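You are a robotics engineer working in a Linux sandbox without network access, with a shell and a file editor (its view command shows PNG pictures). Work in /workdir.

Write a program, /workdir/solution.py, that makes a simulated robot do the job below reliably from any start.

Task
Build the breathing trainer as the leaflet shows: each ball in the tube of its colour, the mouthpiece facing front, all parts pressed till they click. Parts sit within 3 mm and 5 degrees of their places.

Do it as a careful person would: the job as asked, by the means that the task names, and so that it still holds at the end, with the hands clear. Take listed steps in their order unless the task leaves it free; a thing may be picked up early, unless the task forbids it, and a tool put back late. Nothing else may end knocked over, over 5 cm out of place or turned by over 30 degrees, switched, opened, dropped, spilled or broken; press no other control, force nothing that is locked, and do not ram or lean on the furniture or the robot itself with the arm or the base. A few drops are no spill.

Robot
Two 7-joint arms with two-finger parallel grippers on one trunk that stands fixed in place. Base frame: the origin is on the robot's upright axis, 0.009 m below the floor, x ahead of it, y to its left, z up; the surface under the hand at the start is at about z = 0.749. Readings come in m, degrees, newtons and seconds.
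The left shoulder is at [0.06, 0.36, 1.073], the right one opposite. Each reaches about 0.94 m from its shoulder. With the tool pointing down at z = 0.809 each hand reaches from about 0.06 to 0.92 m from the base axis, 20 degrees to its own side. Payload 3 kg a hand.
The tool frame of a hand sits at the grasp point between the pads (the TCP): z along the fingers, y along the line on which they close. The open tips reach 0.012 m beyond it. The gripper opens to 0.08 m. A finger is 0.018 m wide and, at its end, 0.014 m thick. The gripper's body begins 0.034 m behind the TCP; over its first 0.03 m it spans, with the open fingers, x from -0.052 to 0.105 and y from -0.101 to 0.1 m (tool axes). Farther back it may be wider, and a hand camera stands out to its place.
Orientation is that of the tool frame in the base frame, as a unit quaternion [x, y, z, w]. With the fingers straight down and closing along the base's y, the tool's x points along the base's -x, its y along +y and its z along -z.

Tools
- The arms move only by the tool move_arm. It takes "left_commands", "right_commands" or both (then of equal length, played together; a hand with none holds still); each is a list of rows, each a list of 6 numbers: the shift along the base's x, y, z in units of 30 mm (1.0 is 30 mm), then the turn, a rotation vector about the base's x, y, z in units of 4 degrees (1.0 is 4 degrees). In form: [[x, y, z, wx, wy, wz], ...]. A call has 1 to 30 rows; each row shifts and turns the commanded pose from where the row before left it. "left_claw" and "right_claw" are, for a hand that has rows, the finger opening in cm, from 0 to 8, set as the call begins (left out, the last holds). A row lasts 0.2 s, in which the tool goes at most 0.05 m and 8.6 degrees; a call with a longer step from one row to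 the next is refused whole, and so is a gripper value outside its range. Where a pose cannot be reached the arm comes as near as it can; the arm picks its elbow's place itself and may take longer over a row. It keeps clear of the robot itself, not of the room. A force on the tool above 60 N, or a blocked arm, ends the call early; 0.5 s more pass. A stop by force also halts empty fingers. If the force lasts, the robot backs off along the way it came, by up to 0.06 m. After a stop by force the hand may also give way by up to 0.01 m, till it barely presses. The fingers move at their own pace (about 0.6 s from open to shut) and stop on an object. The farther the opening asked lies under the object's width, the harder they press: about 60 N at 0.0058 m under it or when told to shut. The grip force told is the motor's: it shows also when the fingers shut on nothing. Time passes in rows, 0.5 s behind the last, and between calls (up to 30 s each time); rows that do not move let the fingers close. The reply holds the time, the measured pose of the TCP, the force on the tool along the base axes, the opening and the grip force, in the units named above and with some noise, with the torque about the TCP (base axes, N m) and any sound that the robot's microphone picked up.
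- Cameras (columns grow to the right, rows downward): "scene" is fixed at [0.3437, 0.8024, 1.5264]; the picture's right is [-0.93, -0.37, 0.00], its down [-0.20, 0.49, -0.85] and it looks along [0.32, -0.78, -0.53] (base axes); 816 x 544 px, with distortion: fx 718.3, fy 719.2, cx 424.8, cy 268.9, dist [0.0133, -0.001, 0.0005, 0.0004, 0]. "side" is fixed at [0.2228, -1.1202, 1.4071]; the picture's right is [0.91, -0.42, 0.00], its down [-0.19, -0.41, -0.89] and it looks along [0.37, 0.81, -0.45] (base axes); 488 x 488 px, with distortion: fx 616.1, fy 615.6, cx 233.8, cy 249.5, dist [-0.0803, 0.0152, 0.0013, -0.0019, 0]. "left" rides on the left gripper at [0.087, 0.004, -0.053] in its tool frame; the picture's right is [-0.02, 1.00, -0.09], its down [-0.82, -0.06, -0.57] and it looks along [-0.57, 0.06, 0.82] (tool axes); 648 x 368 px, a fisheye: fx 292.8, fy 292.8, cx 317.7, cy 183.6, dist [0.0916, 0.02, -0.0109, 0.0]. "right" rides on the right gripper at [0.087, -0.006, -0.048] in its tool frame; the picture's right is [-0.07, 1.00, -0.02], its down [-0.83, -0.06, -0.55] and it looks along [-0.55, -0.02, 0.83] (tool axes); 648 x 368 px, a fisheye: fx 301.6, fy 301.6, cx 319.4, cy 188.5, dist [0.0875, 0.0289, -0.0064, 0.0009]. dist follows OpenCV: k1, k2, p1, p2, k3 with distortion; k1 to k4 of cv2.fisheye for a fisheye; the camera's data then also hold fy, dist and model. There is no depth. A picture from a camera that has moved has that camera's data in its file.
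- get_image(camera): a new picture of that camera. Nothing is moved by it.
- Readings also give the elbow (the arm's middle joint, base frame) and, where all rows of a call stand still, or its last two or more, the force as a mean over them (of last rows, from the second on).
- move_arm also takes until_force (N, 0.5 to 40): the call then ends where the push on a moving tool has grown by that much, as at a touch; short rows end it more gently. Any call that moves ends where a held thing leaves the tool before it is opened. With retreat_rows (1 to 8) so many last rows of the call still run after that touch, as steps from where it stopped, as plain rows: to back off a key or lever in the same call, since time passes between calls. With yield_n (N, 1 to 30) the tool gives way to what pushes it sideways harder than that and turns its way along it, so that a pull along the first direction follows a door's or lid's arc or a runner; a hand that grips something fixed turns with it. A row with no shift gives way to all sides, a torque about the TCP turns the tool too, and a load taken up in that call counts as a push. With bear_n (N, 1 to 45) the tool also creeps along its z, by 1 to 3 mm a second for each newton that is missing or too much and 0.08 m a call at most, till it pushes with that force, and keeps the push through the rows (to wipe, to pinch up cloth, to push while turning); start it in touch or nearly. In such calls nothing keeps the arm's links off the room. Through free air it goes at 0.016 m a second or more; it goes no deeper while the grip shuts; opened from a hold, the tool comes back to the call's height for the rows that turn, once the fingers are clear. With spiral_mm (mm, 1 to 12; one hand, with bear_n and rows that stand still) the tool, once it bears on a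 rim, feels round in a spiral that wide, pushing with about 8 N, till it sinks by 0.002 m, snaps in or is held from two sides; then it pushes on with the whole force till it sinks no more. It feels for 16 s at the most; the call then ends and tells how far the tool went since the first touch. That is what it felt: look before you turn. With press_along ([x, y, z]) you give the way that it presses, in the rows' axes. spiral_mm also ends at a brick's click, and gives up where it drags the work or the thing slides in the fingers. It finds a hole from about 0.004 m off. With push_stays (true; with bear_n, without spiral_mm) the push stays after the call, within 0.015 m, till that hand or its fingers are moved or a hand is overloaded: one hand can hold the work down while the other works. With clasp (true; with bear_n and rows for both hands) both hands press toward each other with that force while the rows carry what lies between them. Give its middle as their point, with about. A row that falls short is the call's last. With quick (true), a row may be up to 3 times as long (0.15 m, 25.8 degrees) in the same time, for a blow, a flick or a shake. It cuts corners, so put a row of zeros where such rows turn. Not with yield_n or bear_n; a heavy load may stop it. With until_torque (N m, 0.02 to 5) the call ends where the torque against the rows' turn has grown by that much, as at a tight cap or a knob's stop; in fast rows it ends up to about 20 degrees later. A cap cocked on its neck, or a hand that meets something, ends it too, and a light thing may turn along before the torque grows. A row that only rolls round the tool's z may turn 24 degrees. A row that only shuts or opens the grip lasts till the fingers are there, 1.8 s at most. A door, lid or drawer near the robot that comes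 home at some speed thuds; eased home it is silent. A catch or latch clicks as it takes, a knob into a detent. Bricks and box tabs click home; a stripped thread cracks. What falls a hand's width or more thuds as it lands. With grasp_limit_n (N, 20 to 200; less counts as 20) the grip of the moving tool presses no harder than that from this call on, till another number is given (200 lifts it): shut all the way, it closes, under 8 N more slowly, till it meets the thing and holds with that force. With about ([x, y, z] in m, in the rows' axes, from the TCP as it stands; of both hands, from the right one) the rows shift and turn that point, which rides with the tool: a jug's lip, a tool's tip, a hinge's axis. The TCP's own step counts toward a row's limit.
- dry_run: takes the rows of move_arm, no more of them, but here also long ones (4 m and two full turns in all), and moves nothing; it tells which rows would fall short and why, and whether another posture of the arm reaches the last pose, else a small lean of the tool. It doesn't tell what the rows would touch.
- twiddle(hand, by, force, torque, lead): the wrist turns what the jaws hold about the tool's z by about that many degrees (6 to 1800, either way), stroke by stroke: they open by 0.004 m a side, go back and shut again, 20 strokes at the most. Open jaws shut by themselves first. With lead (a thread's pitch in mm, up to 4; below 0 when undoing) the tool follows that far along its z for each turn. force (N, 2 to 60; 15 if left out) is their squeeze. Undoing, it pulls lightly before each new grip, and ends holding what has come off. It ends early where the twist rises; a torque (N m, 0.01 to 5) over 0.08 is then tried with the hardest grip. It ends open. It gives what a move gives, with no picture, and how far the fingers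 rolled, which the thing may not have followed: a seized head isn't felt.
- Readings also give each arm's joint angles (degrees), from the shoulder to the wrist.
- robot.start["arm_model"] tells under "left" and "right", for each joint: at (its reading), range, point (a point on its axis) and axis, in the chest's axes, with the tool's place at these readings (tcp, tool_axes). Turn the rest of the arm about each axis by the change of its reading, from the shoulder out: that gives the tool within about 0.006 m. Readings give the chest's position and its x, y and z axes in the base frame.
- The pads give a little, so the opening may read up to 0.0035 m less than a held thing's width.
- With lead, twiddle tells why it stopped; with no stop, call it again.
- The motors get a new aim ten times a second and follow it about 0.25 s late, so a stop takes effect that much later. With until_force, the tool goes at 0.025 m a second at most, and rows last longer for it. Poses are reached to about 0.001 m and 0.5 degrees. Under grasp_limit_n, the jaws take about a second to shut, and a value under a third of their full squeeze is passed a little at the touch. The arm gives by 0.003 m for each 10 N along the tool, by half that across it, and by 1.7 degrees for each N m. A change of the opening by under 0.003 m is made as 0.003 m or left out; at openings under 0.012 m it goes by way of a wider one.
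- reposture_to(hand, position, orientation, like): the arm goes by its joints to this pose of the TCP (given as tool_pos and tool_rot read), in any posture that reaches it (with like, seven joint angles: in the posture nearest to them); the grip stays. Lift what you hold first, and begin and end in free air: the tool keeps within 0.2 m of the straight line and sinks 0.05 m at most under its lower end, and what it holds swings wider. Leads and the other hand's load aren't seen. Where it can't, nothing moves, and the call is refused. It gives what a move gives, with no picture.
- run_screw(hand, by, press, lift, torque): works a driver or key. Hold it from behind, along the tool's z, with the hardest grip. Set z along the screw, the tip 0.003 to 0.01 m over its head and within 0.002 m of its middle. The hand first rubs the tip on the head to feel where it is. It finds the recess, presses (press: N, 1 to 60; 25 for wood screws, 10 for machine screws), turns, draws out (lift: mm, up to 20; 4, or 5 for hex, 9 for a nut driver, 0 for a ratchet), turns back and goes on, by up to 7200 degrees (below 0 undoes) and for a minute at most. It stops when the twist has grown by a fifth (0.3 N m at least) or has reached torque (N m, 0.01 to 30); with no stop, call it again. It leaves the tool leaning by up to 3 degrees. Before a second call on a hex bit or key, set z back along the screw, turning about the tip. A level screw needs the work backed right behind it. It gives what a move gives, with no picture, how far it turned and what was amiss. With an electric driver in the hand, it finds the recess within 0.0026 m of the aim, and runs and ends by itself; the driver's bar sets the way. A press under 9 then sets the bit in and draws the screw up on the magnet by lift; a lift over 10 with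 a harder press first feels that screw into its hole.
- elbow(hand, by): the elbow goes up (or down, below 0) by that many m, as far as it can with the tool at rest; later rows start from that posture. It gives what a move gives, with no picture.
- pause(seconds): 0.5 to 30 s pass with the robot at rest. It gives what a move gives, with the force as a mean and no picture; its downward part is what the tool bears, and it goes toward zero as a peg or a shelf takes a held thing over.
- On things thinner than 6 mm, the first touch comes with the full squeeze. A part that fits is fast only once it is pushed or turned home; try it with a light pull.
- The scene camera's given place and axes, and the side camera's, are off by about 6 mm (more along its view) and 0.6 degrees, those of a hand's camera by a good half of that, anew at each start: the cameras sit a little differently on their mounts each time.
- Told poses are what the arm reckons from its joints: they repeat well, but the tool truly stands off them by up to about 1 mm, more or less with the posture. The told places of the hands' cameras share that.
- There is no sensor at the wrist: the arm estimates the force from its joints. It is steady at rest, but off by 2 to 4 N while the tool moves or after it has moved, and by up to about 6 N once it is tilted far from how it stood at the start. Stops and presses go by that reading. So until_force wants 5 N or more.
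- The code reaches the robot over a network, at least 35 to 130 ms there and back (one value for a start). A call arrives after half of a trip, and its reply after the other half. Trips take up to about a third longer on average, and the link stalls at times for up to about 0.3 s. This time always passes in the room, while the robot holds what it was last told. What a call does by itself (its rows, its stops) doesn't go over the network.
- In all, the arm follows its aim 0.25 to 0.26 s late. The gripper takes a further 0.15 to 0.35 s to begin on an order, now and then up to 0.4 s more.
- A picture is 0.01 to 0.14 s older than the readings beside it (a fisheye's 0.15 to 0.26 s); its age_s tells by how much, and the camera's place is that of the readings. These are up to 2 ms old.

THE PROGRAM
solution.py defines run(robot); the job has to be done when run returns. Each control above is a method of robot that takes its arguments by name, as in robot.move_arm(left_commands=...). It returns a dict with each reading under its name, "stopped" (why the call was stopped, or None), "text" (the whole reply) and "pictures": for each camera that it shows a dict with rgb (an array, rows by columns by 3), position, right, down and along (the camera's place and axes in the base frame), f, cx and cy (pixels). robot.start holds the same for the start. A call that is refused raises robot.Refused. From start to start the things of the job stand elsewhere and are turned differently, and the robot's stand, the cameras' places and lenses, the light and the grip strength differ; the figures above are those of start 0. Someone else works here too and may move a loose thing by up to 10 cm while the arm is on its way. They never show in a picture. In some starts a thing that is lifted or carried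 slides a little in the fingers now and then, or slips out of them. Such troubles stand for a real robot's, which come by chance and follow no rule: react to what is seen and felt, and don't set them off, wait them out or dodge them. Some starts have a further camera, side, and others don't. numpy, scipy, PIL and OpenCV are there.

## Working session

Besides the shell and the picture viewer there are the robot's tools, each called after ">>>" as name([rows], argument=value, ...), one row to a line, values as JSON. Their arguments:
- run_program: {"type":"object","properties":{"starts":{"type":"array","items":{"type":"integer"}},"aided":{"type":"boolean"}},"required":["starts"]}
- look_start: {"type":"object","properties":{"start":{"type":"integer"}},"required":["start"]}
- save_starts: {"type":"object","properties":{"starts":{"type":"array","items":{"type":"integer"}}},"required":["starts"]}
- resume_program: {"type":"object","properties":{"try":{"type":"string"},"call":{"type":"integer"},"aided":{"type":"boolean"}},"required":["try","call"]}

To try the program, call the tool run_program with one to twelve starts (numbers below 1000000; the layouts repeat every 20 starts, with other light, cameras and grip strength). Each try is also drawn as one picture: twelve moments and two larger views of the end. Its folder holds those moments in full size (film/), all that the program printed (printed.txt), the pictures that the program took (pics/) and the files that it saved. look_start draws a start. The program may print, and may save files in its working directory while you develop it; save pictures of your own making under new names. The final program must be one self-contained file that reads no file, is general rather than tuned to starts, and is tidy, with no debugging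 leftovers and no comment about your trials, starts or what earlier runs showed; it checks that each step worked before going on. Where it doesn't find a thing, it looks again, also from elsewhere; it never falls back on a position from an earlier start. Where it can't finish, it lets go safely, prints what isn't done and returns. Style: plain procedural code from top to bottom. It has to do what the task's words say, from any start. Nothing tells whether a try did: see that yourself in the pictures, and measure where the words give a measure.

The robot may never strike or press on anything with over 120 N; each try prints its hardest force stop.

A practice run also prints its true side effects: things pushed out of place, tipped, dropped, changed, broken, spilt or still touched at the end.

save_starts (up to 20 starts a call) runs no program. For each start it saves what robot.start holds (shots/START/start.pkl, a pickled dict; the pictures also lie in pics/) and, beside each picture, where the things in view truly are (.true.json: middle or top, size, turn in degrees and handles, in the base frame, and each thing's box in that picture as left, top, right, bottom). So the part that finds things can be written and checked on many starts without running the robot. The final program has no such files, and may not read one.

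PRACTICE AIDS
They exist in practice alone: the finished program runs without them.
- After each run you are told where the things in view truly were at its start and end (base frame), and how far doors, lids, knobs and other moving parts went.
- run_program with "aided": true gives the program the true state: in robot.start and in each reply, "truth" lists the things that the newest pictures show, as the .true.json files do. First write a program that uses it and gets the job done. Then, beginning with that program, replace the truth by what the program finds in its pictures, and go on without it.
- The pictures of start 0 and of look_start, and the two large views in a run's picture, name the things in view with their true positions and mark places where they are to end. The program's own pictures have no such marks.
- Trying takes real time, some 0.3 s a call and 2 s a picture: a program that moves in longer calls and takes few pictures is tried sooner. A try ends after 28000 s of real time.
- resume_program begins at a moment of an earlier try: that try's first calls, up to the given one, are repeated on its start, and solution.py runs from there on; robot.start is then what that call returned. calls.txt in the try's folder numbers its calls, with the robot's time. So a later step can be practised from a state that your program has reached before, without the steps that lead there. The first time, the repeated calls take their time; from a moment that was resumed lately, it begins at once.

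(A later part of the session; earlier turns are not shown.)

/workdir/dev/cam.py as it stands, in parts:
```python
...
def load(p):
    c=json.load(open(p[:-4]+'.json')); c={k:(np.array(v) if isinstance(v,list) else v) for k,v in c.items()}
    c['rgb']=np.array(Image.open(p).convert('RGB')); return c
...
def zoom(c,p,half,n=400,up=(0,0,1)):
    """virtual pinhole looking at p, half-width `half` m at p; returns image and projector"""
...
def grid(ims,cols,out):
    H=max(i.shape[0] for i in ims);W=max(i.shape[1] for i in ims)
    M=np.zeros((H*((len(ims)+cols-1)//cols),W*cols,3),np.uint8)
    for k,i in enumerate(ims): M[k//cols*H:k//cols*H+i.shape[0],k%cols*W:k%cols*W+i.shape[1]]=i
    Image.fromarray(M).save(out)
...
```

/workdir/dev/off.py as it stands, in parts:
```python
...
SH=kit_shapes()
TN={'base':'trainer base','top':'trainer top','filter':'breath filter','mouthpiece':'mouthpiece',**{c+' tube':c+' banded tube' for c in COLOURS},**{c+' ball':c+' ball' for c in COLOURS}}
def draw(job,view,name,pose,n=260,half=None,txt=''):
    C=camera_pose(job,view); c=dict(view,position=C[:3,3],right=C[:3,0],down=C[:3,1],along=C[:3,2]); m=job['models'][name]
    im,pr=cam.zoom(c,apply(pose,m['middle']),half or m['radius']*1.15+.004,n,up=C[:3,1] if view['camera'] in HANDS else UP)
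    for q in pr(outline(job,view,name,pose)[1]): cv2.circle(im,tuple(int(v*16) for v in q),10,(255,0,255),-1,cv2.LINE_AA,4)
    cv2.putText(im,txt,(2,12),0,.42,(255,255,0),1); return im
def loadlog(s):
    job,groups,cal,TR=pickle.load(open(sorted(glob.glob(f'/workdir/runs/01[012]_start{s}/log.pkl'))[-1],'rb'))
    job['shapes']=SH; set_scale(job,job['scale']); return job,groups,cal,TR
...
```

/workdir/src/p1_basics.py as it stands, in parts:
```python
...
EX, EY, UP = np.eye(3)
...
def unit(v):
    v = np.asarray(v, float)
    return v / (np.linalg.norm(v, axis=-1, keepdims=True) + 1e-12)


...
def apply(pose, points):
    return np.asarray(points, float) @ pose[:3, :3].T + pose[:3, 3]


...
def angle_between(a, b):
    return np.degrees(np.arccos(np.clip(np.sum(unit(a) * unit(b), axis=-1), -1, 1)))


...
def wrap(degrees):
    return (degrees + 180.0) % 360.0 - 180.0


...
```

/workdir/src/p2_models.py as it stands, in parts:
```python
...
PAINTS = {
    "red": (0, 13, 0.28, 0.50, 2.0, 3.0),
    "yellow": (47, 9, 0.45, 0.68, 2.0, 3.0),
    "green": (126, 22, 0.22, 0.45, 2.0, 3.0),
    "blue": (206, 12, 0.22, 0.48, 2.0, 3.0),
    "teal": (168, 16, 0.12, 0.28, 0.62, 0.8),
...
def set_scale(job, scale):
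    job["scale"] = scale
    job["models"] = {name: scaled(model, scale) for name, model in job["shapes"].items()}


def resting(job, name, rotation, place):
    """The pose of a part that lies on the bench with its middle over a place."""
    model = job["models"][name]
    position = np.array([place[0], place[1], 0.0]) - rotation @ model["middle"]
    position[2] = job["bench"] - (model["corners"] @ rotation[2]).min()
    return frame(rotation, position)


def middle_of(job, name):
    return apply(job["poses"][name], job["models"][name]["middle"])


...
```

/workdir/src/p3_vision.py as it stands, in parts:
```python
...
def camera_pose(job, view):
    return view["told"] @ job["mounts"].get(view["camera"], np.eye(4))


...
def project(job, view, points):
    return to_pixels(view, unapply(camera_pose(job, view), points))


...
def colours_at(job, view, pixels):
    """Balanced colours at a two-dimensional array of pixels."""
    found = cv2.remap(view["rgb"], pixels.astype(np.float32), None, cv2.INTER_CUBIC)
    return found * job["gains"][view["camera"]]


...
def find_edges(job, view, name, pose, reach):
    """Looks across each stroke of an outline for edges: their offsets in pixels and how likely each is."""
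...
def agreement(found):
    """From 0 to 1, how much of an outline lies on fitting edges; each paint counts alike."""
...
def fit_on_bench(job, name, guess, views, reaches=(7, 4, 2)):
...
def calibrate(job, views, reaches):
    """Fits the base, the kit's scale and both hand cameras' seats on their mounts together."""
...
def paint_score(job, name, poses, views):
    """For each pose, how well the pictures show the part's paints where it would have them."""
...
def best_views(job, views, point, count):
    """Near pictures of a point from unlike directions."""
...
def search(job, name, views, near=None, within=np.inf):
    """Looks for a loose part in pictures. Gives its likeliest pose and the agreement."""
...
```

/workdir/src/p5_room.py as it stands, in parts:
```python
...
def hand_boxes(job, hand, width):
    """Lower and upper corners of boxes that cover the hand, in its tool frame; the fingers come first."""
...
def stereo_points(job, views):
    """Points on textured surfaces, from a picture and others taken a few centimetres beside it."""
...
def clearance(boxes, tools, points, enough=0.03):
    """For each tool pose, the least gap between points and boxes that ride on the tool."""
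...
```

>>> run_program(starts=[1,2,3,5,7,11,13,14,16], aided=true)

```text
start 1: the program ran to its end; ended at 201 s after 172 calls; force stops 0; side effects: none; picture: runs/011_start1/film.png
truly, at the start (base frame, m): trainer base middle [0.593, 0.231, 0.809], turned 8.0 degrees; red ball middle [0.709, -0.132, 0.759], turned 155.0 degrees; yellow ball middle [0.793, 0.019, 0.769], turned -90.0 degrees; green ball middle [0.779, -0.021, 0.771], turned 127.0 degrees; red banded tube middle [0.715, 0.218, 0.803], turned -64.0 degrees; yellow banded tube middle [0.808, 0.267, 0.763], turned -142.0 degrees; green banded tube middle [0.787, 0.169, 0.803], turned -50.0 degrees; trainer top middle [0.704, 0.018, 0.757], turned 102.0 degrees; breath filter middle [0.774, -0.288, 0.773], turned 166.0 degrees; mouthpiece middle [0.736, -0.227, 0.761], turned 8.0 degrees; white dust cap middle [0.538, 0.393, 0.756], turned -75.0 degrees; ball holder middle [0.793, -0.024, 0.754], turned -90.0 degrees; grooved post middle [0.66, 0.53, 0.84], turned -92.0 degrees; blue dust cap middle [0.651, 0.427, 0.756], turned -109.0 degrees; blue eye cup middle [0.594, 0.54, 0.768], turned -41.0 degrees; grooved post middle [0.663, 0.603, 0.84], turned -92.0 degrees
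truly, at the end (base frame, m): trainer base middle [0.593, 0.231, 0.809], turned 8.0 degrees; red ball middle [0.709, -0.132, 0.759], turned 155.0 degrees; yellow ball middle [0.793, 0.019, 0.769], turned -90.0 degrees; green ball middle [0.779, -0.021, 0.771], turned 127.0 degrees; red banded tube middle [0.715, 0.218, 0.803], turned -64.0 degrees; yellow banded tube middle [0.808, 0.267, 0.763], turned -142.0 degrees; green banded tube middle [0.787, 0.169, 0.803], turned -50.0 degrees; trainer top middle [0.704, 0.018, 0.757], turned 102.0 degrees; breath filter middle [0.774, -0.288, 0.773], turned 166.0 degrees; mouthpiece middle [0.736, -0.227, 0.761], turned 8.0 degrees; white dust cap middle [0.538, 0.393, 0.756], turned -75.0 degrees; blue dust cap middle [0.651, 0.427, 0.756], turned -109.0 degrees; grooved post middle [0.66, 0.53, 0.84], turned -92.0 degrees; ball holder middle [0.793, -0.024, 0.754], turned -90.0 degrees; blue eye cup middle [0.594, 0.54, 0.768], turned -41.0 degrees; picture plate middle [0.71, 0.564, 0.789], turned -92.0 degrees
0.29 0.75 9234 4 9 1

start 2: the program ran to its end; ended at 191 s after 171 calls; force stops 0; side effects: none; picture: runs/011_start2/film.png
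truly, at the start (base frame, m): 
truly, at the end (base frame, m): 
0.48 0.66 10455 4 8 1

start 3: the program ran to its end; ended at 196 s after 170 calls; force stops 0; side effects: none; picture: runs/011_start3/film.png
truly, at the start (base frame, m): trainer base middle [0.821, -0.06, 0.799], turned -10.0 degrees; red ball middle [0.729, -0.257, 0.751], turned 142.0 degrees; yellow ball middle [0.804, -0.199, 0.761], turned 41.0 degrees; green ball middle [0.831, -0.231, 0.761], turned -140.0 degrees; red banded tube middle [0.607, 0.243, 0.755], turned -4.0 degrees; yellow banded tube middle [0.8, 0.086, 0.794], turned -108.0 degrees; green banded tube middle [0.624, 0.094, 0.755], turned 62.0 degrees; trainer top middle [0.608, -0.095, 0.75], turned 117.0 degrees; breath filter middle [0.648, -0.224, 0.765], turned 18.0 degrees; mouthpiece middle [0.826, -0.391, 0.767], turned -47.0 degrees; burn gel box middle [0.601, -0.459, 0.756], turned -56.0 degrees; white dust cap middle [0.574, 0.352, 0.748], turned -69.0 degrees; ball holder middle [0.831, -0.231, 0.746], turned -51.0 degrees; cold pack box middle [0.71, -0.553, 0.759], turned -85.0 degrees; blue eye cup middle [0.574, 0.44, 0.76], turned -146.0 degrees; blue dust cap middle [0.691, 0.375, 0.748], turned -70.0 degrees
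truly, at the end (base frame, m): trainer base middle [0.821, -0.06, 0.799], turned -10.0 degrees; red ball middle [0.729, -0.257, 0.751], turned 142.0 degrees; yellow ball middle [0.804, -0.199, 0.761], turned 41.0 degrees; green ball middle [0.831, -0.231, 0.761], turned -140.0 degrees; red banded tube middle [0.607, 0.243, 0.755], turned -4.0 degrees; yellow banded tube middle [0.8, 0.086, 0.794], turned -108.0 degrees; green banded tube middle [0.624, 0.094, 0.755], turned 62.0 degrees; trainer top middle [0.608, -0.095, 0.75], turned 117.0 degrees; breath filter middle [0.648, -0.224, 0.765], turned 18.0 degrees; mouthpiece middle [0.826, -0.391, 0.767], turned -47.0 degrees; ball holder middle [0.831, -0.231, 0.746], turned -51.0 degrees; leaflet middle [1.041, -0.052, 0.873], turned -86.0 degrees; burn gel box middle [0.601, -0.459, 0.756], turned -56.0 degrees; foil blanket box middle [0.811, -0.494, 0.754], turned -108.0 degrees; cold pack box middle [0.71, -0.553, 0.759], turned -85.0 degrees
0.41 0.57 10253 3 9 1

start 5: the program ran to its end; ended at 190 s after 170 calls; force stops 0; side effects: none; picture: runs/011_start5/film.png
truly, at the start (base frame, m): trainer base middle [0.765, 0.047, 0.794], turned -86.0 degrees; red ball middle [0.794, -0.173, 0.756], turned -3.0 degrees; yellow ball middle [0.806, -0.215, 0.756], turned -153.0 degrees; green ball middle [0.782, -0.13, 0.756], turned 98.0 degrees; red banded tube middle [0.644, -0.126, 0.751], turned -73.0 degrees; yellow banded tube middle [0.769, 0.193, 0.751], turned 33.0 degrees; green banded tube middle [0.586, 0.051, 0.751], turned 117.0 degrees; trainer top middle [0.579, 0.238, 0.746], turned 30.0 degrees; breath filter middle [0.871, 0.059, 0.761], turned 51.0 degrees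; mouthpiece middle [0.657, -0.24, 0.762], turned 5.0 degrees; burn gel box middle [0.709, -0.43, 0.752], turned -100.0 degrees; white dust cap middle [0.515, 0.322, 0.745], turned -116.0 degrees; grooved post middle [0.726, 0.448, 0.826], turned -93.0 degrees; blue eye cup middle [0.523, 0.439, 0.757], turned -43.0 degrees; blue dust cap middle [0.627, 0.457, 0.745], turned -79.0 degrees; ball holder middle [0.794, -0.173, 0.743], turned -74.0 degrees
truly, at the end (base frame, m): trainer base middle [0.765, 0.047, 0.794], turned -86.0 degrees; red ball middle [0.794, -0.173, 0.756], turned -3.0 degrees; yellow ball middle [0.806, -0.215, 0.756], turned -153.0 degrees; green ball middle [0.782, -0.13, 0.756], turned 98.0 degrees; red banded tube middle [0.644, -0.126, 0.751], turned -73.0 degrees; yellow banded tube middle [0.769, 0.193, 0.751], turned 33.0 degrees; green banded tube middle [0.586, 0.051, 0.751], turned 117.0 degrees; trainer top middle [0.579, 0.238, 0.746], turned 30.0 degrees; breath filter middle [0.871, 0.059, 0.761], turned 51.0 degrees; mouthpiece middle [0.657, -0.24, 0.762], turned 5.0 degrees; ball holder middle [0.794, -0.173, 0.743], turned -74.0 degrees; leaflet middle [1.046, 0.093, 0.869], turned -73.0 degrees; burn gel box middle [0.709, -0.43, 0.752], turned -100.0 degrees; cold pack box middle [0.86, -0.433, 0.754], turned -39.0 degrees; foil blanket box middle [0.958, -0.395, 0.75], turned -29.0 degrees
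0.29 0.57 9168 4 9 1

start 7: the program ran to its end; ended at 201 s after 171 calls; force stops 0; side effects: none; picture: runs/011_start7/film.png
truly, at the start (base frame, m): trainer base middle [0.77, -0.184, 0.793], turned 87.0 degrees; red ball middle [0.671, -0.387, 0.748], turned -80.0 degrees; yellow ball middle [0.833, -0.42, 0.759], turned -110.0 degrees; green ball middle [0.843, -0.38, 0.759], turned -98.0 degrees; red banded tube middle [0.64, -0.118, 0.752], turned 165.0 degrees; yellow banded tube middle [0.719, 0.031, 0.752], turned 112.0 degrees; green banded tube middle [0.796, 0.006, 0.789], turned -100.0 degrees; trainer top middle [0.866, 0.001, 0.747], turned -94.0 degrees; breath filter middle [0.56, -0.263, 0.761], turned 3.0 degrees; mouthpiece middle [0.596, -0.427, 0.751], turned 155.0 degrees; white dust cap middle [0.654, 0.236, 0.747], turned -69.0 degrees; blue dust cap middle [0.774, 0.183, 0.747], turned -56.0 degrees; grooved post middle [0.866, 0.139, 0.821], turned -85.0 degrees; blue eye cup middle [0.704, 0.289, 0.759], turned -97.0 degrees; grooved post middle [0.86, 0.204, 0.821], turned -85.0 degrees; burn gel box middle [0.556, -0.615, 0.754], turned -147.0 degrees
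truly, at the end (base frame, m): trainer base middle [0.77, -0.184, 0.793], turned 87.0 degrees; red ball middle [0.671, -0.387, 0.748], turned -80.0 degrees; yellow ball middle [0.833, -0.42, 0.759], turned -110.0 degrees; green ball middle [0.843, -0.38, 0.759], turned -98.0 degrees; red banded tube middle [0.64, -0.118, 0.752], turned 165.0 degrees; yellow banded tube middle [0.719, 0.031, 0.752], turned 112.0 degrees; green banded tube middle [0.796, 0.006, 0.789], turned -100.0 degrees; trainer top middle [0.866, 0.001, 0.747], turned -94.0 degrees; breath filter middle [0.56, -0.263, 0.761], turned 3.0 degrees; mouthpiece middle [0.596, -0.427, 0.751], turned 155.0 degrees; leaflet middle [1.004, -0.142, 0.871], turned -96.0 degrees; grooved post middle [0.866, 0.139, 0.821], turned -85.0 degrees; blue dust cap middle [0.774, 0.183, 0.747], turned -56.0 degrees; grooved post middle [0.86, 0.204, 0.821], turned -85.0 degrees; picture plate middle [0.906, 0.175, 0.776], turned -85.0 degrees; slotted block middle [0.904, 0.175, 0.751], turned -85.0 degrees
truly, parts that move: brown carton left bottom flap turns from 90 (shut) to 0 (open) degrees: 0 at the start, 0 to 0 on the way, 0 at the end
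0.39 0.66 11646 4 9 1

start 11: the program ran to its end; ended at 197 s after 173 calls; force stops 0; side effects: none; picture: runs/011_start11/film.png
truly, at the start (base frame, m): trainer base middle [0.763, -0.127, 0.798], turned -42.0 degrees; red ball middle [0.755, -0.393, 0.76], turned -126.0 degrees; yellow ball middle [0.618, -0.296, 0.751], turned 95.0 degrees; green ball middle [0.757, -0.348, 0.76], turned -116.0 degrees; red banded tube middle [0.852, 0.195, 0.793], turned -90.0 degrees; yellow banded tube middle [0.817, 0.081, 0.755], turned -19.0 degrees; green banded tube middle [0.634, 0.046, 0.755], turned 111.0 degrees; trainer top middle [0.606, -0.147, 0.749], turned 138.0 degrees; breath filter middle [0.586, -0.294, 0.764], turned 147.0 degrees; mouthpiece middle [0.655, -0.25, 0.766], turned -146.0 degrees; ball holder middle [0.757, -0.348, 0.746], turned -92.0 degrees; grooved post middle [0.824, 0.317, 0.83], turned -55.0 degrees; grooved post middle [0.783, 0.375, 0.83], turned -55.0 degrees; burn gel box middle [0.614, -0.553, 0.757], turned -79.0 degrees; blue dust cap middle [0.716, 0.289, 0.748], turned -63.0 degrees; white dust cap middle [0.563, 0.276, 0.748], turned -89.0 degrees
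truly, at the end (base frame, m): trainer base middle [0.763, -0.127, 0.798], turned -42.0 degrees; red ball middle [0.755, -0.393, 0.76], turned -126.0 degrees; yellow ball middle [0.618, -0.296, 0.751], turned 95.0 degrees; green ball middle [0.757, -0.348, 0.76], turned -116.0 degrees; red banded tube middle [0.852, 0.195, 0.793], turned -90.0 degrees; yellow banded tube middle [0.817, 0.081, 0.755], turned -19.0 degrees; green banded tube middle [0.634, 0.046, 0.755], turned 111.0 degrees; trainer top middle [0.606, -0.147, 0.749], turned 138.0 degrees; breath filter middle [0.586, -0.294, 0.764], turned 147.0 degrees; mouthpiece middle [0.655, -0.25, 0.766], turned -146.0 degrees; ball holder middle [0.757, -0.348, 0.746], turned -92.0 degrees; cold pack box middle [0.773, -0.539, 0.759], turned -145.0 degrees; leaflet middle [1.044, -0.066, 0.873], turned -83.0 degrees; burn gel box middle [0.614, -0.553, 0.757], turned -79.0 degrees; foil blanket box middle [0.858, -0.596, 0.767], turned -129.0 degrees
0.56 0.72 9865 4 9 1

start 13: the program ran to its end; ended at 188 s after 170 calls; force stops 0; side effects: none; picture: runs/011_start13/film.png
truly, at the start (base frame, m): trainer base middle [0.726, 0.086, 0.801], turned -72.0 degrees; red ball middle [0.782, -0.09, 0.761], turned 19.0 degrees; yellow ball middle [0.81, -0.177, 0.761], turned -93.0 degrees; green ball middle [0.796, -0.133, 0.761], turned -44.0 degrees; red banded tube middle [0.812, 0.371, 0.757], turned 94.0 degrees; yellow banded tube middle [0.732, 0.326, 0.796], turned -66.0 degrees; green banded tube middle [0.833, 0.197, 0.757], turned 164.0 degrees; trainer top middle [0.639, -0.039, 0.751], turned 117.0 degrees; breath filter middle [0.712, -0.222, 0.766], turned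 -53.0 degrees; mouthpiece middle [0.883, -0.029, 0.768], turned -88.0 degrees; white dust cap middle [0.531, 0.503, 0.749], turned -49.0 degrees; blue dust cap middle [0.633, 0.434, 0.749], turned -136.0 degrees; blue eye cup middle [0.589, 0.564, 0.761], turned -33.0 degrees; ball holder middle [0.796, -0.133, 0.748], turned -72.0 degrees; burn gel box middle [0.727, -0.339, 0.758], turned -109.0 degrees
truly, at the end (base frame, m): trainer base middle [0.728, 0.144, 0.801], turned -92.0 degrees; red ball middle [0.782, -0.09, 0.761], turned 19.0 degrees; yellow ball middle [0.81, -0.177, 0.761], turned -93.0 degrees; green ball middle [0.796, -0.133, 0.761], turned -44.0 degrees; red banded tube middle [0.812, 0.371, 0.757], turned 94.0 degrees; yellow banded tube middle [0.732, 0.326, 0.796], turned -66.0 degrees; green banded tube middle [0.833, 0.197, 0.757], turned 164.0 degrees; trainer top middle [0.639, -0.039, 0.751], turned 117.0 degrees; breath filter middle [0.712, -0.222, 0.766], turned -53.0 degrees; mouthpiece middle [0.883, -0.029, 0.768], turned -88.0 degrees; ball holder middle [0.796, -0.133, 0.748], turned -72.0 degrees; leaflet middle [1.032, 0.217, 0.874], turned -86.0 degrees; cold pack box middle [0.86, -0.33, 0.799], turned -14.0 degrees; burn gel box middle [0.727, -0.339, 0.758], turned -109.0 degrees; foil blanket box middle [0.96, -0.337, 0.756], turned -107.0 degrees
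truly, parts that move: brown carton back bottom flap turns from 90 (shut) to 0 (open) degrees: 0 at the start, 0 to 0 on the way, 0 at the end; brown carton right bottom flap turns from 90 (shut) to 0 (open) degrees: -0 at the start, -0 to -0 on the way, -0 at the end; brown carton left bottom flap turns from 90 (shut) to 0 (open) degrees: 0 at the start, 0 to 0 on the way, 0 at the end; brown carton front bottom flap turns from 90 (shut) to 0 (open) degrees: 0 at the start, 0 to 0 on the way, 0 at the end
0.55 0.75 8440 3 9 1

start 14: the program ran to its end; ended at 186 s after 171 calls; force stops 0; side effects: none; picture: runs/011_start14/film.png
truly, at the start (base frame, m): trainer base middle [0.773, -0.114, 0.796], turned 78.0 degrees; red ball middle [0.673, -0.499, 0.745], turned 111.0 degrees; yellow ball middle [0.772, -0.28, 0.754], turned 125.0 degrees; green ball middle [0.751, -0.321, 0.754], turned -133.0 degrees; red banded tube middle [0.826, 0.172, 0.791], turned -93.0 degrees; yellow banded tube middle [0.789, 0.042, 0.75], turned -145.0 degrees; green banded tube middle [0.765, 0.145, 0.791], turned -102.0 degrees; trainer top middle [0.62, 0.029, 0.744], turned 142.0 degrees; breath filter middle [0.623, -0.127, 0.76], turned -85.0 degrees; mouthpiece middle [0.593, -0.284, 0.748], turned 151.0 degrees; blue dust cap middle [0.695, 0.285, 0.742], turned -123.0 degrees; grooved post middle [0.836, 0.342, 0.826], turned -150.0 degrees; white dust cap middle [0.62, 0.352, 0.742], turned -85.0 degrees; ball holder middle [0.751, -0.321, 0.74], turned -117.0 degrees; burn gel box middle [0.562, -0.532, 0.751], turned -101.0 degrees; blue eye cup middle [0.665, 0.438, 0.754], turned -56.0 degrees
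truly, at the end (base frame, m): trainer base middle [0.773, -0.114, 0.796], turned 78.0 degrees; red ball middle [0.673, -0.499, 0.745], turned 111.0 degrees; yellow ball middle [0.772, -0.28, 0.754], turned 125.0 degrees; green ball middle [0.751, -0.321, 0.754], turned -133.0 degrees; red banded tube middle [0.826, 0.172, 0.791], turned -93.0 degrees; yellow banded tube middle [0.789, 0.042, 0.75], turned -145.0 degrees; green banded tube middle [0.765, 0.145, 0.791], turned -102.0 degrees; trainer top middle [0.62, 0.029, 0.744], turned 142.0 degrees; breath filter middle [0.623, -0.127, 0.76], turned -85.0 degrees; mouthpiece middle [0.593, -0.284, 0.748], turned 151.0 degrees; leaflet middle [1.001, -0.057, 0.867], turned -104.0 degrees; ball holder middle [0.751, -0.321, 0.74], turned -117.0 degrees; burn gel box middle [0.562, -0.532, 0.751], turned -101.0 degrees; blue dust cap middle [0.695, 0.285, 0.742], turned -123.0 degrees; small mirror middle [0.916, 0.278, 0.783], turned -150.0 degrees; cold pack box middle [0.703, -0.578, 0.76], turned -87.0 degrees
truly, parts that move: brown carton left bottom flap turns from 90 (shut) to 0 (open) degrees: 0 at the start, 0 to 0 on the way, 0 at the end
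0.3 0.71 11429 4 9 1

start 16: the program ran to its end; ended at 192 s after 170 calls; force stops 0; side effects: none; picture: runs/011_start16/film.png
truly, at the start (base frame, m): trainer base middle [0.654, -0.092, 0.804], turned 170.0 degrees; red ball middle [0.852, -0.266, 0.754], turned -4.0 degrees; yellow ball middle [0.746, -0.188, 0.754], turned 91.0 degrees; green ball middle [0.708, -0.305, 0.764], turned -100.0 degrees; red banded tube middle [0.615, 0.103, 0.798], turned -65.0 degrees; yellow banded tube middle [0.812, 0.021, 0.758], turned -96.0 degrees; green banded tube middle [0.755, 0.21, 0.798], turned -77.0 degrees; trainer top middle [0.919, 0.171, 0.752], turned -103.0 degrees; breath filter middle [0.557, -0.257, 0.768], turned -111.0 degrees; mouthpiece middle [0.655, -0.279, 0.756], turned 5.0 degrees; white dust cap middle [0.667, 0.301, 0.75], turned -67.0 degrees; blue eye cup middle [0.731, 0.375, 0.761], turned -97.0 degrees; blue dust cap middle [0.784, 0.293, 0.75], turned -96.0 degrees; white eye cup middle [0.766, 0.424, 0.761], turned -120.0 degrees; grooved post middle [0.867, 0.4, 0.828], turned -54.0 degrees; grooved post middle [0.907, 0.345, 0.828], turned -54.0 degrees
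truly, at the end (base frame, m): trainer base middle [0.654, -0.092, 0.804], turned 170.0 degrees; red ball middle [0.852, -0.266, 0.754], turned -4.0 degrees; yellow ball middle [0.746, -0.188, 0.754], turned 91.0 degrees; green ball middle [0.708, -0.305, 0.764], turned -100.0 degrees; red banded tube middle [0.615, 0.103, 0.798], turned -65.0 degrees; yellow banded tube middle [0.812, 0.021, 0.758], turned -96.0 degrees; green banded tube middle [0.755, 0.21, 0.798], turned -77.0 degrees; trainer top middle [0.919, 0.171, 0.752], turned -103.0 degrees; breath filter middle [0.557, -0.257, 0.768], turned -111.0 degrees; mouthpiece middle [0.655, -0.279, 0.756], turned 5.0 degrees; ball holder middle [0.708, -0.305, 0.749], turned -103.0 degrees; burn gel box middle [0.546, -0.48, 0.758], turned -100.0 degrees; leaflet middle [1.038, -0.115, 0.875], turned -108.0 degrees; brown carton left bottom flap middle [0.438, -0.716, 0.751], turned to 0.0 degrees (shut 90.0, open 0.0); cold pack box middle [0.625, -0.582, 0.761], turned -119.0 degrees; brown carton left wall middle [0.522, -0.718, 0.751], turned to 2.0 degrees (shut 90.0, open 0.0)
truly, parts that move: brown carton left bottom flap turns from 90 (shut) to 0 (open) degrees: 0 at the start, 0 to 0 on the way, 0 at the end; brown carton left wall turns from 90 (shut) to 0 (open) degrees: 2 at the start, 2 to 2 on the way, 2 at the end; brown carton front bottom flap turns from 90 (shut) to 0 (open) degrees: 0 at the start, 0 to 0 on the way, 0 at the end; brown carton left top flap turns from 90 (shut) to 0 (open) degrees: 0 at the start, 0 to 0 on the way, 0 at the end
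0.44 0.78 9676 3 9 1
```

```bash
cd /workdir; cat > dev/t4.py <<'E'
exec(open('/workdir/dev/off.py').read())
job,groups,cal,TR=loadlog(13); ims=[]
P=apply(job['poses']['base'],job['models']['base']['skin'])
for v in [g[0] for g in groups]+cal:
    h=v['camera']; T=v['hands'][h][0]
    ims.append(draw(job,v,'base',job['poses']['base'],160,.15,f"{h} gap {clearance(hand_boxes(job,h,.08),T[None],P,.3)[0]:.3f}"))
cam.grid(ims,8,'v/a.png')
E
python3 dev/t4.py
```

```text
(no output)
```

View /workdir/v/a.png

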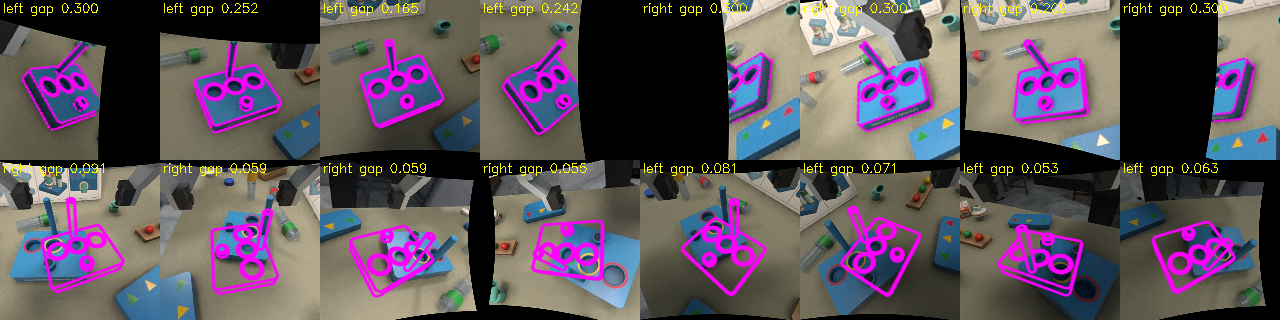

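```bash
cd /workdir && cat > dev/t5.py <<'E'
exec(open('/workdir/dev/off.py').read())
cv2.setNumThreads(1)
for s in map(int,sys.argv[1:]):
    job,groups,cal,TR=loadlog(s); V=[g[0] for g in groups]; B0=job['poses']['base']
    job['poses']['base'],q0=search(job,'base',cal[-4:])
    q=calibrate(job,cal,(12,10,7,4,3,2,2))
    qs=[round(agreement([find_edges(job,v,'base',job['poses']['base'],2)]),2) for v in cal]
    out=f"{s} cal {q0:.2f} {qs} "
    if TR: out+=f"{job['scale']/(TR['trainer base']['size'][0]/.14):.3f} {((middle_of(job,'base')-TR['trainer base']['centre'])*1000).round(1)}"
    job['poses']['base']=B0
    Ps=[stereo_points(job,g) for g in groups]; out+='\n   '
    for n in SH:
        pose,q=search(job,n,V)
        if pose is None: out+=f' {n}:NONE'; continue
        job['poses'][n]=pose; e=np.linalg.norm(middle_of(job,n)-TR[TN[n]]['centre'])*1000 if TR else 0
        ps=paint_score(job,n,pose[None],best_views(job,V,middle_of(job,n),4))[0]
        bad=e>3 or (TR and 'ball' not in n and abs(angle_between(pose[:3,2],UP)-TR[TN[n]]['tilt'])>8)
        out+=f" {n[0]+n.split()[-1][:2] if ' ' in n else n[:3]}:{q:.2f}/{ps:.2f}"+(f'[BAD {e:.0f}]' if bad else '')
    print(out)
    del job['shapes'],job['models']; pickle.dump((job,groups,cal,TR,Ps),open(f'v/cal{s}.pkl','wb'))
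E
export OMP_NUM_THREADS=1 OPENBLAS_NUM_THREADS=1; (python3 dev/t5.py 0 1 2 3 5 7 > v/o1 & python3 dev/t5.py 9 11 13 14 16 > v/o2; wait); cat v/o1 v/o2
```

```text
0 cal 0.58 [0.83, 0.93, 0.89, 0.88, 0.7, 0.88, 0.88, 0.8] 0.998 [-0.4  0.4 -1. ]
    bas:0.66/0.50 top:0.71/0.81 rtu:0.50/0.46 ytu:0.65/0.58 gtu:0.70/0.70 mou:0.65/0.82 fil:0.33/0.61[BAD 400] rba:0.94/0.82 yba:0.63/0.86 gba:0.88/0.47
1 cal 0.79 [0.8, 0.84, 0.84, 0.83, 0.9, 0.9, 0.87, 0.77] 1.004 [-0.3 -0.4  0.2]
    bas:0.72/0.55 top:0.71/0.85 rtu:0.49/0.54 ytu:0.57/0.62 gtu:0.51/0.52 mou:0.64/0.87 fil:0.55/0.71 rba:0.85/0.87 yba:0.76/0.87 gba:0.80/0.58
2 cal 0.36 [0.77, 0.83, 0.79, 0.9, 0.7, 0.73, 0.8, 0.63] 1.000 [-0.2  0.4  0.7]
    bas:0.71/0.63 top:0.72/0.83 rtu:0.66/0.66 ytu:0.63/0.57 gtu:0.61/0.62 mou:0.71/0.70 fil:0.37/0.55[BAD 103] rba:0.86/0.77 yba:0.61/0.93[BAD 982] gba:0.93/0.52
3 cal 0.53 [0.9, 0.83, 0.9, 0.8, 0.82, 0.85, 0.82, 0.89] 0.993 [-0.1 -0.5  1. ]
    bas:0.62/0.48 top:0.74/0.77 rtu:0.74/0.73 ytu:0.59/0.50 gtu:0.69/0.71 mou:0.65/0.83 fil:0.36/0.64[BAD 228] rba:0.94/0.85 yba:0.84/0.82 gba:0.92/0.52
5 cal 0.75 [0.78, 0.85, 0.74, 0.7, 0.84, 0.87, 0.9, 0.88] 0.992 [-0.5  0.4  0.2]
    bas:0.60/0.48 top:0.75/0.82 rtu:0.71/0.71 ytu:0.69/0.63 gtu:0.73/0.67 mou:0.67/0.77 fil:0.62/0.76 rba:0.94/0.94 yba:0.70/0.84 gba:0.91/0.52
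7 cal 0.49 [0.89, 0.73, 0.85, 0.92, 0.51, 0.67, 0.72, 0.79] 0.998 [ 1.  -0.3 -0.1]
    bas:0.70/0.55 top:0.62/0.62 rtu:0.70/0.67 ytu:0.60/0.59 gtu:0.47/0.47 mou:0.67/0.89 fil:0.45/0.50[BAD 335] rba:0.94/0.94 yba:0.86/0.83 gba:0.90/0.46
9 cal 0.71 [0.78, 0.76, 0.65, 0.78, 0.68, 0.82, 0.68, 0.8] 0.997 [-0.1 -0.3 -0.4]
    bas:0.60/0.48 top:0.68/0.77 rtu:0.69/0.73 ytu:0.69/0.64 gtu:0.49/0.39 mou:0.55/0.78 fil:0.53/0.68 rba:0.93/0.90 yba:0.77/0.74 gba:0.87/0.39
11 cal 0.37 [0.94, 0.92, 0.84, 0.72, 0.73, 0.87, 0.87, 0.83] 0.991 [-1.2 -0.4  0.7]
    bas:0.76/0.66 top:0.62/0.74 rtu:0.62/0.54 ytu:0.63/0.58 gtu:0.60/0.57 mou:0.65/0.86 fil:0.38/0.55[BAD 243] rba:0.93/0.86 yba:0.46/0.19[BAD 908] gba:0.94/0.59
13 cal 0.83 [0.93, 0.81, 0.8, 0.87, 0.88, 0.83, 0.86, 0.81] 0.995 [ 0.9 -0.5  3.1]
    bas:0.63/0.50[BAD 59] top:0.57/0.78[BAD 4] rtu:0.60/0.64[BAD 4] ytu:0.41/0.51[BAD 3] gtu:0.59/0.58[BAD 4] mou:0.49/0.78[BAD 5] fil:0.41/0.52[BAD 102] rba:0.80/0.91[BAD 4] yba:0.68/0.71[BAD 3] gba:0.75/0.48[BAD 4]
14 cal 0.56 [0.8, 0.85, 0.83, 0.86, 0.83, 0.83, 0.84, 0.85] 0.995 [-0.2  0.8 -0.6]
    bas:0.72/0.58 top:0.70/0.74 rtu:0.56/0.57 ytu:0.61/0.60 gtu:0.51/0.53 mou:0.66/0.88 fil:0.38/0.61[BAD 398] rba:0.81/0.85 yba:0.64/0.89 gba:0.82/0.65
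16 cal 0.84 [0.89, 0.86, 0.86, 0.91, 0.76, 0.9, 0.82, 0.84] 1.003 [-0.2  0.4 -0.3]
    bas:0.78/0.67 top:0.61/0.68 rtu:0.47/0.57 ytu:0.60/0.63 gtu:0.48/0.53 mou:0.74/0.92 fil:0.37/0.48[BAD 194] rba:0.90/0.83 yba:0.73/0.63 gba:0.90/0.63
```

```bash
cd /workdir && cat >> dev/off.py <<'E'
def loadcal(s):
    job,groups,cal,TR,Ps=pickle.load(open(f'/workdir/v/cal{s}.pkl','rb')); job['shapes']=SH; set_scale(job,job['scale']); return job,groups,cal,TR,Ps
LOGS=[0,1,2,3,5,7,9,11,13,14,16]
E
cat > dev/t6.py <<'E'
exec(open('/workdir/dev/off.py').read())
ims=[]
for s in LOGS:
    job,groups,cal,TR,Ps=loadcal(s); V=[g[0] for g in groups]; out=f'{s:2d} '
    job['poses']['filter']=resting(job,'filter',np.eye(3),TR[TN['filter']]['centre'])
    for n,k in(('green ball',0),('green tube',0),('base',4),('red ball',0),('red tube',0),('base',2),('yellow ball',0),('yellow tube',0),('base',3),('filter',0),('filter',1),('mouthpiece',0),('top',0)):
        pts,nr,paint=job['models'][n]['patches'][k]; pose=job['poses'][n]; C=[]
        for v in best_views(job,V,middle_of(job,n),4):
            P=apply(pose,pts); t=np.sum((nr@pose[:3,:3].T)*unit(camera_pose(job,v)[:3,3]-P),1)>.3
            if t.any(): C.append(cv2.cvtColor(colours_at(job,v,project(job,v,P[t])[None]),cv2.COLOR_RGB2HSV)[0])
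        C=np.vstack(C); h0=PAINTS[paint][0]; out+=f' {paint[:2]}{np.median(wrap(C[:,0]-h0))+h0:4.0f}/{np.median(C[:,1]):.2f}'
    close=best_views(job,V,middle_of(job,'filter'),4); p,q=fit_on_bench(job,'filter',job['poses']['filter'],close)
    print(out,round(q,2),paint_score(job,'filter',p[None],close).round(2))
    for v in close[:2]:
        C=camera_pose(job,v); ims.append(cam.zoom(dict(v,position=C[:3,3],right=C[:3,0],down=C[:3,1],along=C[:3,2]),middle_of(job,'filter'),.045,160)[0])
cam.grid(ims,8,'v/a.png')
E
python3 dev/t6.py
```

```text
 0  gr 113/0.56 gr 137/0.53 gr 163/0.57 re   7/0.72 re   8/0.26 re -15/0.51 ye  44/0.79 ye  47/0.67 ye  44/0.41 or  25/0.32 wh  45/0.06 te 165/0.37 bl 205/0.54 0.48 [0.66]
 1  gr 124/0.48 gr 133/0.35 gr 165/0.56 re   7/0.70 re   2/0.45 re  -7/0.48 ye  45/0.76 ye  47/0.68 ye  46/0.48 or  19/0.37 wh  15/0.06 te 171/0.34 bl 208/0.61 0.55 [0.71]
 2  gr 119/0.49 gr 131/0.47 gr 150/0.46 re   5/0.72 re   2/0.69 re -10/0.50 ye  48/0.76 ye  44/0.70 ye  49/0.45 or  19/0.42 wh  14/0.08 te 176/0.32 bl 213/0.54 0.56 [0.74]
 3  gr 112/0.48 gr 134/0.51 gr 172/0.56 re   0/0.60 re   0/0.64 re -14/0.53 ye  42/0.74 ye  42/0.56 ye  45/0.40 or  17/0.27 wh  28/0.07 te 167/0.33 bl 211/0.54 0.49 [0.64]
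 5  gr 120/0.55 gr 138/0.58 gr 165/0.53 re   4/0.73 re   7/0.69 re -13/0.51 ye  42/0.78 ye  47/0.76 ye  44/0.41 or  20/0.46 wh -32/0.04 te 182/0.34 bl 209/0.58 0.62 [0.76]
 7  gr 114/0.51 gr 129/0.40 gr 158/0.57 re   6/0.74 re   6/0.71 re -17/0.52 ye  44/0.77 ye  47/0.70 ye  45/0.45 or  26/0.38 wh  44/0.09 te 171/0.39 bl 210/0.58 0.51 [0.63]
 9  gr 108/0.51 gr 118/0.17 gr 156/0.51 re   5/0.69 re   2/0.65 re -16/0.47 ye  42/0.68 ye  44/0.70 ye  51/0.34 or  20/0.35 wh  17/0.08 te 159/0.31 bl 208/0.60 0.53 [0.67]
11  gr 117/0.56 gr 127/0.61 gr 154/0.57 re   3/0.72 re   1/0.63 re  -8/0.52 ye 132/0.54 ye  47/0.73 ye  54/0.44 or  24/0.26 wh  55/0.07 te 164/0.35 bl 206/0.55 0.47 [0.65]
13  gr 118/0.57 gr 133/0.51 gr 164/0.56 re   4/0.76 re  -3/0.70 re -21/0.52 ye  40/0.79 ye  39/0.59 ye  41/0.41 or  19/0.42 wh   1/0.06 te 166/0.33 bl 209/0.60 0.5 [0.72]
14  gr 114/0.55 gr 127/0.47 gr 156/0.59 re   1/0.75 re   0/0.63 re -17/0.56 ye  43/0.83 ye  43/0.70 ye  42/0.47 or  17/0.31 wh  19/0.05 te 171/0.41 bl 211/0.63 0.52 [0.73]
16  gr 123/0.55 gr 128/0.37 gr 154/0.48 re   5/0.68 re   7/0.52 re  -9/0.55 ye  44/0.75 ye  48/0.76 ye  47/0.51 or  24/0.47 wh  48/0.03 te 176/0.38 bl 209/0.65 0.48 [0.7]
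```

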